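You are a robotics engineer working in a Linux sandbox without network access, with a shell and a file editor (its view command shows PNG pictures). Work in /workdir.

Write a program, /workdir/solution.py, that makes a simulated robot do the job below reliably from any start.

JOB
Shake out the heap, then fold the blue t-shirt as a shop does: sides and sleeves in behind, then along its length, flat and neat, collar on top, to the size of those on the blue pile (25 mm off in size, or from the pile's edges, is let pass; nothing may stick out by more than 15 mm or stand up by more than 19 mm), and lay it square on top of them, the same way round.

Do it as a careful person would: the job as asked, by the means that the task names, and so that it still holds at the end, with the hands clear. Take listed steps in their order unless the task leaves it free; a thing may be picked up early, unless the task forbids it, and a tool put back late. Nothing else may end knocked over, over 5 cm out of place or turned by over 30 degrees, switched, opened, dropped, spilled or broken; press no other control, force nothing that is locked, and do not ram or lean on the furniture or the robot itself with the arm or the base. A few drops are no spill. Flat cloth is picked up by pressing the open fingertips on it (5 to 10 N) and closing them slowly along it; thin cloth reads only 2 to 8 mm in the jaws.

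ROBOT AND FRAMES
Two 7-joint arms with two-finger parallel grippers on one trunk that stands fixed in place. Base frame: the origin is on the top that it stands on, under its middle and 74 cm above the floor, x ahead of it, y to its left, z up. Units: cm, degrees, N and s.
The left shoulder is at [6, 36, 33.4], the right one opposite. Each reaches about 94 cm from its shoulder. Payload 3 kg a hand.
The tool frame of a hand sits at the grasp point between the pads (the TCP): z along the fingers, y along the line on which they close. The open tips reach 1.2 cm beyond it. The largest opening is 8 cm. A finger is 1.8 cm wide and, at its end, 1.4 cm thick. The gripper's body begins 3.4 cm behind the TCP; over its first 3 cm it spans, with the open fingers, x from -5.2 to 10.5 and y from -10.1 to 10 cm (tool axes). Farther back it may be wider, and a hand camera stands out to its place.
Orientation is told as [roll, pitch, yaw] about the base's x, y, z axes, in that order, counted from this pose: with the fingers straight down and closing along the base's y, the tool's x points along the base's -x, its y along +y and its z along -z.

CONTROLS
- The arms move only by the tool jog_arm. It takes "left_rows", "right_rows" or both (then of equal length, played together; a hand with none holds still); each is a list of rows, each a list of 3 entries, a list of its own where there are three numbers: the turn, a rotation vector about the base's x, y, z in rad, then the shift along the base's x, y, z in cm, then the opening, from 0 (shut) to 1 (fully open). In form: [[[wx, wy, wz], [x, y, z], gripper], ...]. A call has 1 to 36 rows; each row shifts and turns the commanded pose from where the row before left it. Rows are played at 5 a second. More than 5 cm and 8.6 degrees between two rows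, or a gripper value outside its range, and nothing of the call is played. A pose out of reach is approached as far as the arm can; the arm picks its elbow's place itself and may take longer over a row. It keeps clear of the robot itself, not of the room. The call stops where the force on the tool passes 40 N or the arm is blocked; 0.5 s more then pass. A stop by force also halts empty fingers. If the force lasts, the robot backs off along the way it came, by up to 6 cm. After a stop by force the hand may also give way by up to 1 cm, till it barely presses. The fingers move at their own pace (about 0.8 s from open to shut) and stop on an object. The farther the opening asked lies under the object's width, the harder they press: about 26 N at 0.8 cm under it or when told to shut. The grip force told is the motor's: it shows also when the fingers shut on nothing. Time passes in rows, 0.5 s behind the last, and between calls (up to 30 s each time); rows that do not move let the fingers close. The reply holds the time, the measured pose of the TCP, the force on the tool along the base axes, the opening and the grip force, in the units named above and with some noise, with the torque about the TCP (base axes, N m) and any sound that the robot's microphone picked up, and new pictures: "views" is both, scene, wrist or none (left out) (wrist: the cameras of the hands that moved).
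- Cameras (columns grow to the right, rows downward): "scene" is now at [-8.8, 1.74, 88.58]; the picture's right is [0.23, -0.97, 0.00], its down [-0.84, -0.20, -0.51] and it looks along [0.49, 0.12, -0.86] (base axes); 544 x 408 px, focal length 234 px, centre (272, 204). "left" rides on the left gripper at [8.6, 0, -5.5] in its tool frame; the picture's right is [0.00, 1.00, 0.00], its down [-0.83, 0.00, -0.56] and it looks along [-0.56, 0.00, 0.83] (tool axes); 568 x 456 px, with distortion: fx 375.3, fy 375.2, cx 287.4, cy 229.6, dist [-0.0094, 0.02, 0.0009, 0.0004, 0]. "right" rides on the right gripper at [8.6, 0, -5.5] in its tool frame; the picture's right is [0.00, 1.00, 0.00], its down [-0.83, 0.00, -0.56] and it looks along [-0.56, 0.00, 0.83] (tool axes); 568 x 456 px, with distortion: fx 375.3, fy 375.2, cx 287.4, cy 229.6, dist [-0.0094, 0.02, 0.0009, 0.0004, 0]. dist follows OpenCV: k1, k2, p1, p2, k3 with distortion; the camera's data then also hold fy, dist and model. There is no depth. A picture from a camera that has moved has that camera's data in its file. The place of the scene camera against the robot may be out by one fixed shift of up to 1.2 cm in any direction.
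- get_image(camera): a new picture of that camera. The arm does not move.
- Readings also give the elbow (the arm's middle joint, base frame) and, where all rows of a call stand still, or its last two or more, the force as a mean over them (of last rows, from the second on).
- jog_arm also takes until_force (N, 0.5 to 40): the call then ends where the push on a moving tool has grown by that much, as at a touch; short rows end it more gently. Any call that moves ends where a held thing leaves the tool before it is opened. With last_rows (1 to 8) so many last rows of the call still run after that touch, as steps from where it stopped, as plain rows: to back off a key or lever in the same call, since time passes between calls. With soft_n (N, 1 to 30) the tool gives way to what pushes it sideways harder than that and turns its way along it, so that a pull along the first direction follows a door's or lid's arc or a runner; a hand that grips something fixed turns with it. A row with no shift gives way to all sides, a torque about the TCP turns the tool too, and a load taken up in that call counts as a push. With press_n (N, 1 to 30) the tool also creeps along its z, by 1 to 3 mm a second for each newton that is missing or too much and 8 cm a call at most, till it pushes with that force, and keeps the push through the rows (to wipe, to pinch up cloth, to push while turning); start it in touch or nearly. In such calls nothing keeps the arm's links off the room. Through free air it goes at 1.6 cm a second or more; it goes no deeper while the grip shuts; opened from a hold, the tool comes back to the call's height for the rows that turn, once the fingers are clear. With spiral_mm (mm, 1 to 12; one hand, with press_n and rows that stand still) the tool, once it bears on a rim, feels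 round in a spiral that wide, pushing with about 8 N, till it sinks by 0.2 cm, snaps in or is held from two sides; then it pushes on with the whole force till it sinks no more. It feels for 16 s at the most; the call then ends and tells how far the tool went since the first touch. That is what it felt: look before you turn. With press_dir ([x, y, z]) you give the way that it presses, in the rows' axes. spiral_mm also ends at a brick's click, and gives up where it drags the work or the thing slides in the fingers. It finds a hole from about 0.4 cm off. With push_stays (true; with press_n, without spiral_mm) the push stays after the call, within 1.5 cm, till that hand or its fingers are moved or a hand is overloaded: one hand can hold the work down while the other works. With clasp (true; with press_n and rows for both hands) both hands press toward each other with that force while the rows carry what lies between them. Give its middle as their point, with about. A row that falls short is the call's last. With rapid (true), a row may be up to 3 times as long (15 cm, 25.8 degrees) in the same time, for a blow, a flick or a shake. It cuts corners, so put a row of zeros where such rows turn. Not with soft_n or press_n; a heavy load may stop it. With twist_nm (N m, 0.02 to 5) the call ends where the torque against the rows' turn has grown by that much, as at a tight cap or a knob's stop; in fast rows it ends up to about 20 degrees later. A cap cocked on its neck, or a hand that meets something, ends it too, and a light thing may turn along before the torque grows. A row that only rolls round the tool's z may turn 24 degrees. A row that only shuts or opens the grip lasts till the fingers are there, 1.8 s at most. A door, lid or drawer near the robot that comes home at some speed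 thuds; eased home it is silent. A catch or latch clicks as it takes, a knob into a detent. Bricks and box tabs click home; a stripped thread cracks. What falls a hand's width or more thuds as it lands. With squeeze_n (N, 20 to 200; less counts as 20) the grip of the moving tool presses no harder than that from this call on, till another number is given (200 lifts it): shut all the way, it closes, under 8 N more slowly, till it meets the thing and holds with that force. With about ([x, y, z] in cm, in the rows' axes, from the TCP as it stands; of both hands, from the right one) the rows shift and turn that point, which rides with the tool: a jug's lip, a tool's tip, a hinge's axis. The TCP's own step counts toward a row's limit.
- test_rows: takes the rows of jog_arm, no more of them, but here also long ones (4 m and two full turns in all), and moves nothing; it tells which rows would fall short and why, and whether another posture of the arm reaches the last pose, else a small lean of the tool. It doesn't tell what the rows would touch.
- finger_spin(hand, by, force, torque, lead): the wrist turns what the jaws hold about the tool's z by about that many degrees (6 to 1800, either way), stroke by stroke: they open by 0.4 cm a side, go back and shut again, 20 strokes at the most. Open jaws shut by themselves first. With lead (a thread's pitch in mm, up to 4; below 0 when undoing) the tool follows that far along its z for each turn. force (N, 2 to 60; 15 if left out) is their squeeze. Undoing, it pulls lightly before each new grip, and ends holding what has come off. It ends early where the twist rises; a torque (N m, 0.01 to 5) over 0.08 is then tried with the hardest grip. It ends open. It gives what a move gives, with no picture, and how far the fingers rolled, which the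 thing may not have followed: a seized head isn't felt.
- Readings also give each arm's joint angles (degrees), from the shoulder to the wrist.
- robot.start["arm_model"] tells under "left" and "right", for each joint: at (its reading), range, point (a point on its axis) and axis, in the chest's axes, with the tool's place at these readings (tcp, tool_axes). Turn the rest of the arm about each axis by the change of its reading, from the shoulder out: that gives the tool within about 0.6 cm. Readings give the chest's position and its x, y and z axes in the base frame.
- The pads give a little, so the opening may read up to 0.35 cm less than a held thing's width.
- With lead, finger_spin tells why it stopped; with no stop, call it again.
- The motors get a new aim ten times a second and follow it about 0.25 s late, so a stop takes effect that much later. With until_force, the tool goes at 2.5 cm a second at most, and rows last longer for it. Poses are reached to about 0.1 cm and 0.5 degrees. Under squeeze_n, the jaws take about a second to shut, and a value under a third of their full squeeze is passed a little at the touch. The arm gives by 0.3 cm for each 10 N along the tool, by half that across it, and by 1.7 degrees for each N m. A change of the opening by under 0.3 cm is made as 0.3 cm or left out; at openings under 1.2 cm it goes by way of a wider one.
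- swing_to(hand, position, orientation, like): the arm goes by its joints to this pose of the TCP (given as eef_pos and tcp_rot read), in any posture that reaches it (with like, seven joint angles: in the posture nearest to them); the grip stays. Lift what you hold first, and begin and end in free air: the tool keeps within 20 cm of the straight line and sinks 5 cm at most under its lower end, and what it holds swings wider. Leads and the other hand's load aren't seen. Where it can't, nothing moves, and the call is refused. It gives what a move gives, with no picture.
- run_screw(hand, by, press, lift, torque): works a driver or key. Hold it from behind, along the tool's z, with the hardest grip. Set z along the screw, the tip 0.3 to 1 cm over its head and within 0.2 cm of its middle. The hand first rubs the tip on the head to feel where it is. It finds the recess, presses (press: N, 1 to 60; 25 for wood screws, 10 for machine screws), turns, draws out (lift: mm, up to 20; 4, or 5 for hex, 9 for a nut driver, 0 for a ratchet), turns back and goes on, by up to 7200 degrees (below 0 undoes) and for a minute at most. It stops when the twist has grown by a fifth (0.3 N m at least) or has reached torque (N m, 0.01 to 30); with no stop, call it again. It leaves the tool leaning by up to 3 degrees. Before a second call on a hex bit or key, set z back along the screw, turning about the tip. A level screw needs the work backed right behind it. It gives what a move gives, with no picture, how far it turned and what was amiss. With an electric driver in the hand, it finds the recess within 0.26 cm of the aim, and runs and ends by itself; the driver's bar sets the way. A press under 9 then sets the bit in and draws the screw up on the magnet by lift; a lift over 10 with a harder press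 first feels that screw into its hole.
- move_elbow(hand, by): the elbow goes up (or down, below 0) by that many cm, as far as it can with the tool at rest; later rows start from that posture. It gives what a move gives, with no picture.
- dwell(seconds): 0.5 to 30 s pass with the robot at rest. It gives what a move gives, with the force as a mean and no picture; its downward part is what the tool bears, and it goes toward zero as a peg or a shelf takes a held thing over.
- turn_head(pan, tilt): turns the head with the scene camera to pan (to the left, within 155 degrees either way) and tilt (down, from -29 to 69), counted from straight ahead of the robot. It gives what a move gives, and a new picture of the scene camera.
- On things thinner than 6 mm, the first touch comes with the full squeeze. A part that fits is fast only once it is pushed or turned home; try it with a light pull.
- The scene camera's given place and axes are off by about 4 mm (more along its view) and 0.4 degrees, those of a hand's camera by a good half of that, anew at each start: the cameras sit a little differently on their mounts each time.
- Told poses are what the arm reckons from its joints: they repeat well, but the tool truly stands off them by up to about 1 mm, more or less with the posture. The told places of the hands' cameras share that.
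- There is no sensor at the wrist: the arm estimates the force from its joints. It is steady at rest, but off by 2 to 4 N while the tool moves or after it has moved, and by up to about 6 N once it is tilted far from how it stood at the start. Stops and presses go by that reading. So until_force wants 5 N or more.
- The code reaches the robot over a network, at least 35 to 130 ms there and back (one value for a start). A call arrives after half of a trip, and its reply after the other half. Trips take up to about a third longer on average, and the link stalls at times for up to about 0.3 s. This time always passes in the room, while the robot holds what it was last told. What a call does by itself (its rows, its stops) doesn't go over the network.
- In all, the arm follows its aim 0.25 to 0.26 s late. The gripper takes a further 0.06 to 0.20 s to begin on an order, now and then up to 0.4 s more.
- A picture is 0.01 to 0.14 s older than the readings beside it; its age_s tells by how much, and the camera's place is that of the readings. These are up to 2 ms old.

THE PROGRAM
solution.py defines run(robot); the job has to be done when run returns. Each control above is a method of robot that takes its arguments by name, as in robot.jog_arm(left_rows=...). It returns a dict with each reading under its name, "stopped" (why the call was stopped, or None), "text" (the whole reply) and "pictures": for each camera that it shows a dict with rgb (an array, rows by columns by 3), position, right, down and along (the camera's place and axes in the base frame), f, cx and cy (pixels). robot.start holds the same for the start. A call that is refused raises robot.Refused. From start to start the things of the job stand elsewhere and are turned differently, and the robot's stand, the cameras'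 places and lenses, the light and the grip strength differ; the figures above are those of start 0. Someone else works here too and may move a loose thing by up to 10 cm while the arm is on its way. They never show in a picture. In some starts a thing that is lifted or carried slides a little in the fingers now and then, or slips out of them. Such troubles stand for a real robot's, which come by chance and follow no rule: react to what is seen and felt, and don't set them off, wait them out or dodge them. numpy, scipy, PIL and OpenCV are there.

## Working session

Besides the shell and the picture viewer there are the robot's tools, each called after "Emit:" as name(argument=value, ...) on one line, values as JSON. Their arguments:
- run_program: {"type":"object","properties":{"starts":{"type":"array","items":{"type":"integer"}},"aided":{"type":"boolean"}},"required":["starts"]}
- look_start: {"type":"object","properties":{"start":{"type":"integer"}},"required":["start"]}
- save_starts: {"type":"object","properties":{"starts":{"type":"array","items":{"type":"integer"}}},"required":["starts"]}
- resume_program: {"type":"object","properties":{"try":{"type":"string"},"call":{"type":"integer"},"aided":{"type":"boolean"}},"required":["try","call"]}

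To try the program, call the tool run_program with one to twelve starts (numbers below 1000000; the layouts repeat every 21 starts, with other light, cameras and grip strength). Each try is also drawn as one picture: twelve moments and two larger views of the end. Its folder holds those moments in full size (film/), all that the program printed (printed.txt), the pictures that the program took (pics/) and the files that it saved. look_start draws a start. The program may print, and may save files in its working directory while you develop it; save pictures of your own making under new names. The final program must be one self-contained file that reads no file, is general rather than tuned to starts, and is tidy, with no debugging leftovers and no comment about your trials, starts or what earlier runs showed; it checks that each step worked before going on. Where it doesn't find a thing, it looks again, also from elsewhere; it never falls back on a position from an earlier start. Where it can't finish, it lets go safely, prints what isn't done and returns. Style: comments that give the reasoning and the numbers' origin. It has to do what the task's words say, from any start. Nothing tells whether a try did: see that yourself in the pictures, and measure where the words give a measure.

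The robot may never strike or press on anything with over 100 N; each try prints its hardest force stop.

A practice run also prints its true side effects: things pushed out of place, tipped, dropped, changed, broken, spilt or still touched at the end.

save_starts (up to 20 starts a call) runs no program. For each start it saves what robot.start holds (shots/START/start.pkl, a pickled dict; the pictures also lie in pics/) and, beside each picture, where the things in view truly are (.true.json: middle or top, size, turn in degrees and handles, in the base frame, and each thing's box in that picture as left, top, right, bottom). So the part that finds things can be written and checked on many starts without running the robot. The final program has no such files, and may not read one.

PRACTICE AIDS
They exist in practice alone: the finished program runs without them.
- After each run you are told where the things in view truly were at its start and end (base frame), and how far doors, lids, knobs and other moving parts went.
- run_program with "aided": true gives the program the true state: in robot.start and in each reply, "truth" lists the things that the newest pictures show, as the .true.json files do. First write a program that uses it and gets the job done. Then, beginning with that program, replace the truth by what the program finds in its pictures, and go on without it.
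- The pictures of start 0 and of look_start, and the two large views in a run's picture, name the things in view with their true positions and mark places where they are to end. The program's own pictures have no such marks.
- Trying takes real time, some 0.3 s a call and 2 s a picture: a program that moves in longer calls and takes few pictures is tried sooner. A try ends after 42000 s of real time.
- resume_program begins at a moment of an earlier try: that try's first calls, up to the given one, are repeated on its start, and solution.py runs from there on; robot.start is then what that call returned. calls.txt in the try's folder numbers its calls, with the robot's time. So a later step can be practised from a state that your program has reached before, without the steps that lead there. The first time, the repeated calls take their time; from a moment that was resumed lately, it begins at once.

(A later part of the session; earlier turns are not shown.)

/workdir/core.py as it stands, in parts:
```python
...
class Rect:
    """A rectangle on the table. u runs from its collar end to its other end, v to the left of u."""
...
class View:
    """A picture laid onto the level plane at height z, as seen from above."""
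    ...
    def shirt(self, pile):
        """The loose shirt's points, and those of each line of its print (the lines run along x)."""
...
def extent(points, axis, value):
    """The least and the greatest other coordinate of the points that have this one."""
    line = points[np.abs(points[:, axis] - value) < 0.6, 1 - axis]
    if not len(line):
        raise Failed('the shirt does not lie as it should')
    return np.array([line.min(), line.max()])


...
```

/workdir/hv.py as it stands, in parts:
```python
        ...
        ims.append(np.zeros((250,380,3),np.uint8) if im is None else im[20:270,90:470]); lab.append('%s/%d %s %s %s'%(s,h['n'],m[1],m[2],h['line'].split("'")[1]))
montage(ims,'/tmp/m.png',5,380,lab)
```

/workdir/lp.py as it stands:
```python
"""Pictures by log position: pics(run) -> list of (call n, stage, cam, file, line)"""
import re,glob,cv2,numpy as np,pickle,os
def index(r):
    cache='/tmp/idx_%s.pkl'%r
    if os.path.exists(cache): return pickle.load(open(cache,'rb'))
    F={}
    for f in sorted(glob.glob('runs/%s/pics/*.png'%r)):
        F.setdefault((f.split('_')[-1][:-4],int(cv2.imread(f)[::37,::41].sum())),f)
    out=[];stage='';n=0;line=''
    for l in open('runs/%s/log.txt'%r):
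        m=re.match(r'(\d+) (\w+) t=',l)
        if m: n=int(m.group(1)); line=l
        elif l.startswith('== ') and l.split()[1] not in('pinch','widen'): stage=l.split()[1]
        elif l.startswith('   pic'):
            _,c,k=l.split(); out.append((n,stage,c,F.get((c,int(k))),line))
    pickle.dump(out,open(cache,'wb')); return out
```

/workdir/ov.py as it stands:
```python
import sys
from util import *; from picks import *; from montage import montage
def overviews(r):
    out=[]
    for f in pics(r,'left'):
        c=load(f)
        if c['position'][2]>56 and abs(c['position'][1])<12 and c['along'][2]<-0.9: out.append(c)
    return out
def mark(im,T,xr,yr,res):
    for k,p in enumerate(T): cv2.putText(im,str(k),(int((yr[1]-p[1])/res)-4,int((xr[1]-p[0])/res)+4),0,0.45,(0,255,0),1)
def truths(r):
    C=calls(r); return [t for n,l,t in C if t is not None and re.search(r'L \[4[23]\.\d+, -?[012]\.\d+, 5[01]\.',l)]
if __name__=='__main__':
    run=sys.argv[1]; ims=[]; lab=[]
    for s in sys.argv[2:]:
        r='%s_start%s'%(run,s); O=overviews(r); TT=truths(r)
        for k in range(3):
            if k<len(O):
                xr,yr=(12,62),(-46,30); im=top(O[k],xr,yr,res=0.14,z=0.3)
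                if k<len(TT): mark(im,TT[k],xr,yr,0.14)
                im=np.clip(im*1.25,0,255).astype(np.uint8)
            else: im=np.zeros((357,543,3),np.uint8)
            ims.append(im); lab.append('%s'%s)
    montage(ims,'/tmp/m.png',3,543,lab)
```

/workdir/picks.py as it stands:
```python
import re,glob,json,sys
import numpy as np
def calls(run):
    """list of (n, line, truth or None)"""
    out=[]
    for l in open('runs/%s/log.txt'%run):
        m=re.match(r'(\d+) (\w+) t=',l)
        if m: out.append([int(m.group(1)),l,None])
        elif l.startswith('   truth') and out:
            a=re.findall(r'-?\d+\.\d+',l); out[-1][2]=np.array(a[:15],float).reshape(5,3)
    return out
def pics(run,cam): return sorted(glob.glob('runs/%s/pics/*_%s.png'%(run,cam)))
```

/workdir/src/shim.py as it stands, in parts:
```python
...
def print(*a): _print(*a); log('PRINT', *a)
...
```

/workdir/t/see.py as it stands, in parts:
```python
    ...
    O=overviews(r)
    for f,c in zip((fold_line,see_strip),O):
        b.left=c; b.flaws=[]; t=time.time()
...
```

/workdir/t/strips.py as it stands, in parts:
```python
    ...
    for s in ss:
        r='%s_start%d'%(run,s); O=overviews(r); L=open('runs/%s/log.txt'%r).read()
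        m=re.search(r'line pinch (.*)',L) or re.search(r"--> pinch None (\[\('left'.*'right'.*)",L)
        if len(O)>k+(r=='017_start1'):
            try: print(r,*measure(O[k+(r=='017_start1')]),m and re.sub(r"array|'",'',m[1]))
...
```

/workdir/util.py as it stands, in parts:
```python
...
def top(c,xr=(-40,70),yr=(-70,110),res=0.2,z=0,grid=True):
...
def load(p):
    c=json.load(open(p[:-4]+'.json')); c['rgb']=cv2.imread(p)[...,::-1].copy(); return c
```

```bash
cd /workdir; cat t/dry.py t/plan.py; cat mock.py | head -120
```

```text
import sys,time,pickle,copy; sys.path.insert(0,'/workdir')
import numpy as np, core, cv2
from core import *
from mock import Mock
np.set_printoptions(precision=1,suppress=True,linewidth=200)
Rect.__repr__=lambda s:'Rect(%.1f %.1f a=%.1f %.1fx%.1f)'%(*s.centre,s.angle,s.length,s.width)
W={'shirt':None,'ink':None,'pile':None,'hangs':[]}
def disc(c,r): return np.linalg.norm(MAP-c,axis=2)<r
def box(r): return r.outside(MAP)<0
def spike(a,b,w=8):
    a,b=np.array(a,float),np.array(b,float); r=Rect(a,heading(b-a)); q=r.local(MAP); L=np.linalg.norm(b-a)
    return (q[...,0]>0)&(np.abs(q[...,1])<w*(1-q[...,0]/L))
def fake(picture,points):
    p=W['pile']; cloth=box(p); ink=box(Rect(p.at(8,0),p.angle,13,15))
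    if W['shirt'] is not None: cloth=cloth|W['shirt']
    if W['ink'] is not None: ink=ink|W['ink']
    return cloth,ink
core.cloth_and_ink=fake
def before(name,f):
    g=getattr(core,name)
    def w(bot,*a,**k):
        if not QUIET: print('==',name,a if name in('push','take_lowest','change_corner') else '')
        m.stage=name; f(bot,*a,**k); return g(bot,*a,**k)
    setattr(core,name,w)
def after(name,f):
    g=getattr(core,name)
    def w(bot,*a,**k):
        r=g(bot,*a,**k); f(bot,*a,**k); return r
    setattr(core,name,w)
def S(shirt,ink=None): W['shirt'],W['ink']=shirt,ink
before('pick_up',lambda b:S(disc((43,10),9)|spike((43,10),TIP)))
before('take_lowest',lambda b,h:S(spike((46,-25),(47,3)) if h=='right' else spike((46,10),(48,-20))))
before('change_corner',lambda b,h,t,d:S(disc((40,0),12)|spike((40,0),(17,10) if h=='right' and t>0 else (24,-9) if h=='right' else (31,13))))
before('hold_up',lambda b:W.update(now=W['hangs'].pop(0)))
before('lay_face_up',lambda b:0)
before('fold_sides',lambda b:S(box(Rect((38,-6),90,58,30)),box(Rect((30,-10),90,2.5,14))))
before('see_strip',lambda b:S(box(Rect((40,-8),90,68,27)),box(Rect((40,-16),90,13,15))))
before('fold_length',lambda b,t:0)
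before('see_packet',lambda b,t:S(box(Rect((40,-25.3),90,33.5,27))))
before('draw_onto_pile',lambda b,p:0)
before('check_stack',lambda b,p:S(None))
before('clear_pile',lambda b:0)
before('slide_pile',lambda b,p:0)
def pushed(b,f):
    p=b.pile; W['pile']=p.moved(p.centre+RNG.normal(0,NOISE,2),p.angle+RNG.normal(0,3*NOISE)); print('   push',f,'->',W['pile'])
after('slide_pile',pushed)
H={'diagonal':(78,[2,8,16,40,43,42,41,37,31,22],0),'mirrored':(78,[2,8,16,40,43,42,41,37,31,22][::-1],0),'sleeves':(68,[6,40,55,54,53,52,51,50,49,50],.04),'sleeves-':(68,[6,40,55,54,53,52,51,50,49,50],0),'side':(58,[40,41,43,46,47,49,52,67,64,54],.04),'side-':(58,[40,41,43,46,47,49,52,67,64,54],0),'other':(45,[60]*10,0),'short':(68,[26]*10,0),'tangled':(68,[20]*10,0),'left':(58,[54,64,67,52,49,47,46,43,41,40],0)}
_widen=core.widen
core.widen=lambda b,span,**k:_widen(b,min(span,H[W['now']][0]) if span>70 else span,**k)
def outline(bot):
    s,d,i=H[W['now']]; return np.interp(np.arange(101),np.arange(5,100,10),d),i
core.hanging_outline=outline
class M(Mock):
    def jog_arm(s,**k):
        import io,contextlib
        f=io.StringIO()
        with contextlib.redirect_stdout(f): r=Mock.jog_arm(s,**k)
        for l in f.getvalue().splitlines(): print(s.stage if QUIET else '',l)
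        return r
def go(home,hangs,shot=0,tip=(29,17),quiet=True,noise=0,seed=0):
    global m,QUIET,TIP,NOISE,RNG
    QUIET,TIP,NOISE,RNG=quiet,tip,noise,np.random.default_rng(seed)
    W.update(pile=Rect(*home,35.2,27.5),hangs=list(hangs),shirt=None,ink=None)
    m=M(pickle.load(open('/workdir/shots/%d/start.pkl'%shot,'rb')),quiet); m.stage='start'
    t=time.process_time(); core.run(m); print('  home',home,'end',W['pile'],'t=%.0f cpu=%.0f'%(m.t,time.process_time()-t))
if __name__=='__main__':
    go(((35.1,51.9),1.7),['diagonal','side'],quiet=False)
import sys,time,pickle; sys.path.insert(0,'/workdir')
import numpy as np, core
from core import *
from mock import Mock
np.set_printoptions(precision=1,suppress=True,linewidth=200)
Rect.__repr__=lambda s:'Rect(%.1f %.1f a=%.1f)'%(*s.centre,s.angle)
rng=np.random.default_rng(0); NOISE=float(sys.argv[1]) if len(sys.argv)>1 else 0
def see(bot,z):
    bot.move(left=([bot.pile.centre[0]+9,bot.pile.centre[1],45],tool(0,-34),1),right=ASIDE,exact=False,**FAST)
    p=bot.pile; bot.pile=p.moved(p.centre+rng.normal(0,NOISE,2),p.angle+rng.normal(0,3*NOISE))
core.see_pile=see
_s=core.slide_pile
def sl(bot,push):
    _s(bot,push); print('    ',push,'->',bot.pile)
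core.slide_pile=sl
for h in [(35.3,59.9,1.2),(35.1,62.1,4.9),(34.9,48.6,-1.1),(32.6,62.5,-12.3),(35.3,51.7,1.7),(33.6,56.4,-5.6),(32.2,59.8,14.2),(33,49,-10),(35,49,14)]:
    m=Mock(pickle.load(open('/workdir/shots/0/start.pkl','rb')),True); b=Bot(m); b.pile=Rect(h[:2],h[2],35.2,27.5)
    t=time.process_time(); print(h); fetch_pile(b,Rect((41.3,-19.7),92,31.3,26.8)); print('   back'); return_pile(b,6.5); print('   cpu %.1f t=%.0f'%(time.process_time()-t,m.t))
"""Kinematic dry run: checks a program's moves for reach, elbow place and row limits."""
import numpy as np, pickle, copy
from kin import *
class Refused(Exception): pass
def segdist(a,b,c,d):
    t=np.linspace(0,1,9)[:,None]; return np.linalg.norm((a+(b-a)*t)[:,None]-(c+(d-c)*t)[None],axis=2).min()
class Mock:
    Refused=Refused
    def __init__(s,st=None,quiet=False):
        s.start=st or pickle.load(open('/workdir/shots/0/start.pkl','rb')); s.t=0; s.quiet=quiet
        s.q={h:np.array(s.start[h+'_joint angles'],float) for h in ARM}
        s.g={h:s.start[h+'_opening']/8 for h in ARM}
    def state(s):
        r=dict(s.start); r['time']=s.t; r['stopped']=None; r['text']=''
        for h,a in ARM.items():
            p,R,P,_=a.fk(s.q[h]); r[h+'_eef_pos']=np.round(p,1).tolist(); r[h+'_tcp_rot']=np.round(to_rpy(R),1).tolist(); r[h+'_opening']=max(0.4,s.g[h]*8); r[h+'_joint angles']=s.q[h].tolist(); r[h+'_elbow']=P[3].tolist()
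        return r
    def gap(s):
        S={}
        for h,a in ARM.items():
            p,R,P,_=a.fk(s.q[h]); z=R[:,2]; y=R[:,1]; x=R[:,0]
            S[h]=[(P[3],P[4],6),(P[4],P[6],6.5),(P[6],p-z*10,5),(p-z*7-y*7.5,p-z*7+y*7.5,3.2),(p-z*7,p-z*6+x*8.6,2.5),(p-z*3,p,1.5),(P[1],P[3],7),(P[0]*[1,1,0],P[0],8.5)]
        return min((segdist(a,b,c,d)-r-t,i,j) for i,(a,b,r) in enumerate(S['left']) for j,(c,d,t) in enumerate(S['right']))
    def jog_arm(s,left_rows=None,right_rows=None,rapid=False,**k):
        R_={h:r for h,r in(('left',left_rows),('right',right_rows)) if r is not None}
        cur={h:ARM[h].fk(s.q[h])[:2] for h in R_}; worst={h:0 for h in R_}; E={h:[] for h in R_}; Q={h:[] for h in R_}; gap=(99,0,0)
        n=len(left_rows or right_rows); assert 1<=n<=36 and all(len(r)==n for r in R_.values())
        for i in range(n):
            for h,rows in R_.items():
                w,d,g=rows[i]; p,R=cur[h]
                assert np.linalg.norm(d)<=5*(3 if rapid else 1) and np.degrees(np.linalg.norm(w))<=8.6*(3 if rapid else 1) and 0<=g<=1
                p=p+d; R=Rot.from_rotvec(w).as_matrix()@R; s.g[h]=g; cur[h]=(p,R)
                s.q[h],e,er,P=ARM[h].ik(s.q[h],p,R); worst[h]=max(worst[h],e,er/3); E[h]+=[P[3],P[4]]; Q[h].append(s.q[h])
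            gap=min(gap,s.gap())
        for h in R_:
            e=np.array(E[h]); q=np.array(Q[h])
            flags=('SHORT %.1f '%worst[h] if worst[h]>0.3 else '')+('WALL ' if e[:,0].min()<-12 or e[::2,1].min()<-40.5 or e[:,1].min()<-46 else '')+('GAP %.1f %d %d '%gap if gap[0]<3 else '')+('Q6 ' if q[:,5].min()<-10 else '')
            if flags or not s.quiet: print('   t=%.0f'%s.t,h,np.round(cur[h][0]),'q',np.round(s.q[h]).astype(int),'min x %.0f min y %.0f q4 %.0f'%(e[:,0].min(),e[:,1].min(),q[:,3].max()),flags)
        s.t+=0.2*n+0.6
        return s.state()
    def swing_to(s,hand,position,orientation,like=None):
        if not s.quiet: print('   swing',hand,np.round(np.array(like)).astype(int))
        s.q[hand]=ARM[hand].ik(like,np.array(position),rpy(*orientation))[0]; s.t+=1.5; return s.state()
    def move_elbow(s,hand,by): s.t+=1; return s.state()
    def test_rows(s,**k): return {'text':''}
    def get_image(s,camera): return s.state()
    def turn_head(s,**k): s.t+=1.3; return s.state()
    def dwell(s,seconds): s.t+=seconds; return s.state()
```

```bash
cd /workdir; cat > t/cuff.py <<'E'
from see import *
from util import top
from lp import index
import os; os.chdir('/workdir')
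ims=[]
for s in range(12):
    r='018_start%d'%s
    for stage in ('fold_line','see_strip'):
        L=[x for x in index(r) if x[1]==stage and x[2]=='left' and x[3]]
        if not L: ims.append(np.zeros((250,400,3),np.uint8)); continue
        c=load(L[0][3]); im=top(c,(15,65),(-50,30),0.2,0.3)
        if stage=='fold_line':
            pts,lines=View(c,0.3).shirt(Rect((35,55),0,35.2,27.5))
            cuff=pts[np.argmax(pts@[1,-0.3])]; ring=pts[abs(np.linalg.norm(pts-cuff,axis=1)-22.3)<0.3]; end=ring[ring[:,1].argmin()]
            pe=max(lines,key=lambda l:l[:,1].max())[:,0].max()
            for p,col in((cuff,(0,255,0)),(end,(0,0,255)),((pe+1.8,extent(pts,0,pe+1.8)[0]),(0,255,255))): cv2.circle(im,(int((30-p[1])/.2),int((65-p[0])/.2)),3,col,-1)
            print(s,cuff,end,pe)
        cv2.putText(im,str(s),(360,240),0,0.7,(0,0,0),2); ims.append(im)
cv2.imwrite('/tmp/m.png',np.vstack([np.hstack(ims[i:i+4]) for i in range(0,24,4)]))
E
cd t; python3 cuff.py
```

```text
0 [ 58.5 -33. ] [ 36.5 -35.8] 39.0
1 [ 58.  -33.8] [ 36.  -35.8] 41.0
2 [ 58.2 -31.5] [ 36.2 -34.2] 39.75
3 [ 59.2 -31. ] [ 37.5 -35. ] 38.25
4 [ 57.8 -28.8] [ 36.2 -33.8] 39.75
5 [ 58.2 -28.8] [ 36.5 -32.2] 39.25
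6 [ 59.2 -27.8] [ 38.2 -34.5] 41.0
7 [ 59.8 -29.8] [ 38.  -33.5] 40.25
8 [ 59.2 -29.8] [ 38.  -35.5] 38.25
9 [ 59.2 -29.8] [ 37.5 -34. ] 41.25
10 [ 59.2 -28.8] [ 37.2 -33.8] 37.75
11 [ 60.  -30.5] [ 38.8 -36.5] 39.5
```

View /tmp/m.png

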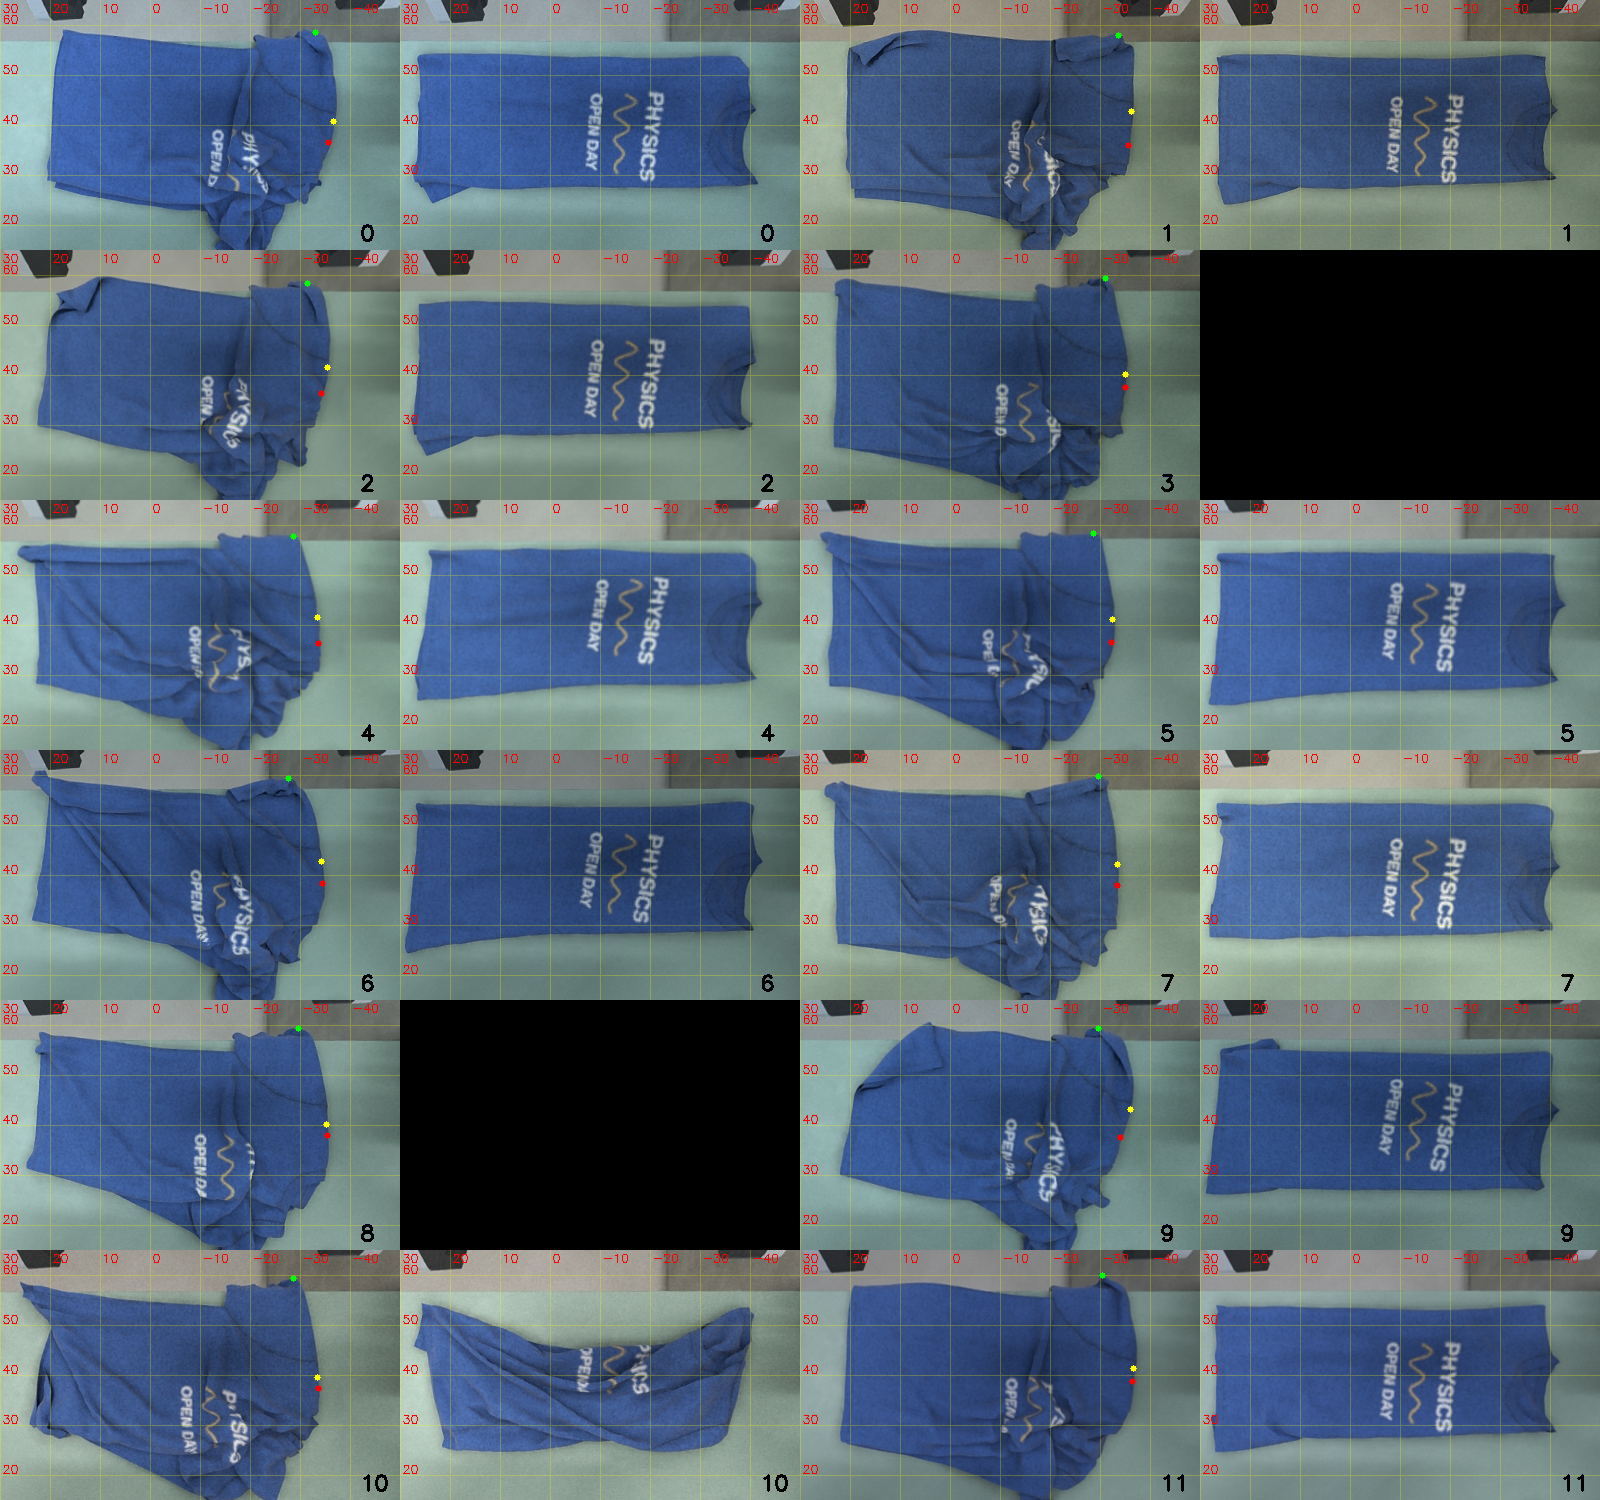

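```bash
cd /workdir; cat > t/cuff17.py <<'E'
from see import *
from util import top
import os; os.chdir('/workdir')
ims=[]
for run,k,ss in (('014',1,range(12)),('017',2,(0,3,4,5,8,11,1))):
    for s in ss:
        r='%s_start%d'%(run,s); O=overviews(r); kk=k+(r=='017_start1')
        if len(O)>kk:
            im=top(O[kk],(15,65),(-50,30),0.2,0.3); cv2.putText(im,r,(260,240),0,0.6,(0,0,0),2); ims.append(im)
while len(ims)%4: ims.append(ims[0]*0)
cv2.imwrite('/tmp/m.png',np.vstack([np.hstack(ims[i:i+4]) for i in range(0,len(ims),4)]))
E
cd t; python3 cuff17.py; cd ..; grep -h "pinch  \[('left.*right" runs/017_start*/printed.txt | cut -c1-150 | head -30
```

```text
 35 t=85 pinch  [('left', array([43. , 21.4,  1.5]), 0.49, 6.3), ('right', array([ 40.1, -33.8,   1.7]), 0.35, 3.8)]
 88 t=222 pinch  [('left', array([44.7, 21.4,  1.5]), 0.78, 12.3), ('right', array([ 39.4, -32.8,   1.6]), 0.25, 8.5)]
131 t=332 pinch  [('left', array([44.3, 17.1,  1.5]), 0.34, 7.9), ('right', array([ 41.2, -31.4,   1.7]), 0.57, 6.3)]
 35 t=86 pinch  [('left', array([42.3, 20.1,  1.7]), 0.29, 3.0), ('right', array([ 38.9, -32.7,   1.7]), 0.29, 5.9)]
 35 t=88 pinch  [('left', array([45.2, 17.5,  1.7]), 0.26, 3.4), ('right', array([ 38.8, -33.9,   1.7]), 0.33, 7.1)]
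126 t=323 pinch  [('left', array([44.1, 13.3,  1.5]), 0.26, 3.8), ('right', array([ 40.2, -35.1,   1.6]), 0.59, 5.1)]
 35 t=88 pinch  [('left', array([46.9, 19.1,  1.4]), 0.28, 7.1), ('right', array([ 39.8, -32.6,   1.6]), 0.3, 5.8)]
 36 t=86 pinch  [('left', array([44.1, 22.7,  1.6]), 0.25, 0.1), ('right', array([ 40.2, -33. ,   1.7]), 0.34, 1.2)]
 35 t=90 pinch  [('left', array([45.4, 20.6,  1.6]), 0.4, 3.8), ('right', array([ 39.1, -33.8,   1.7]), 0.42, 3.9)]
```

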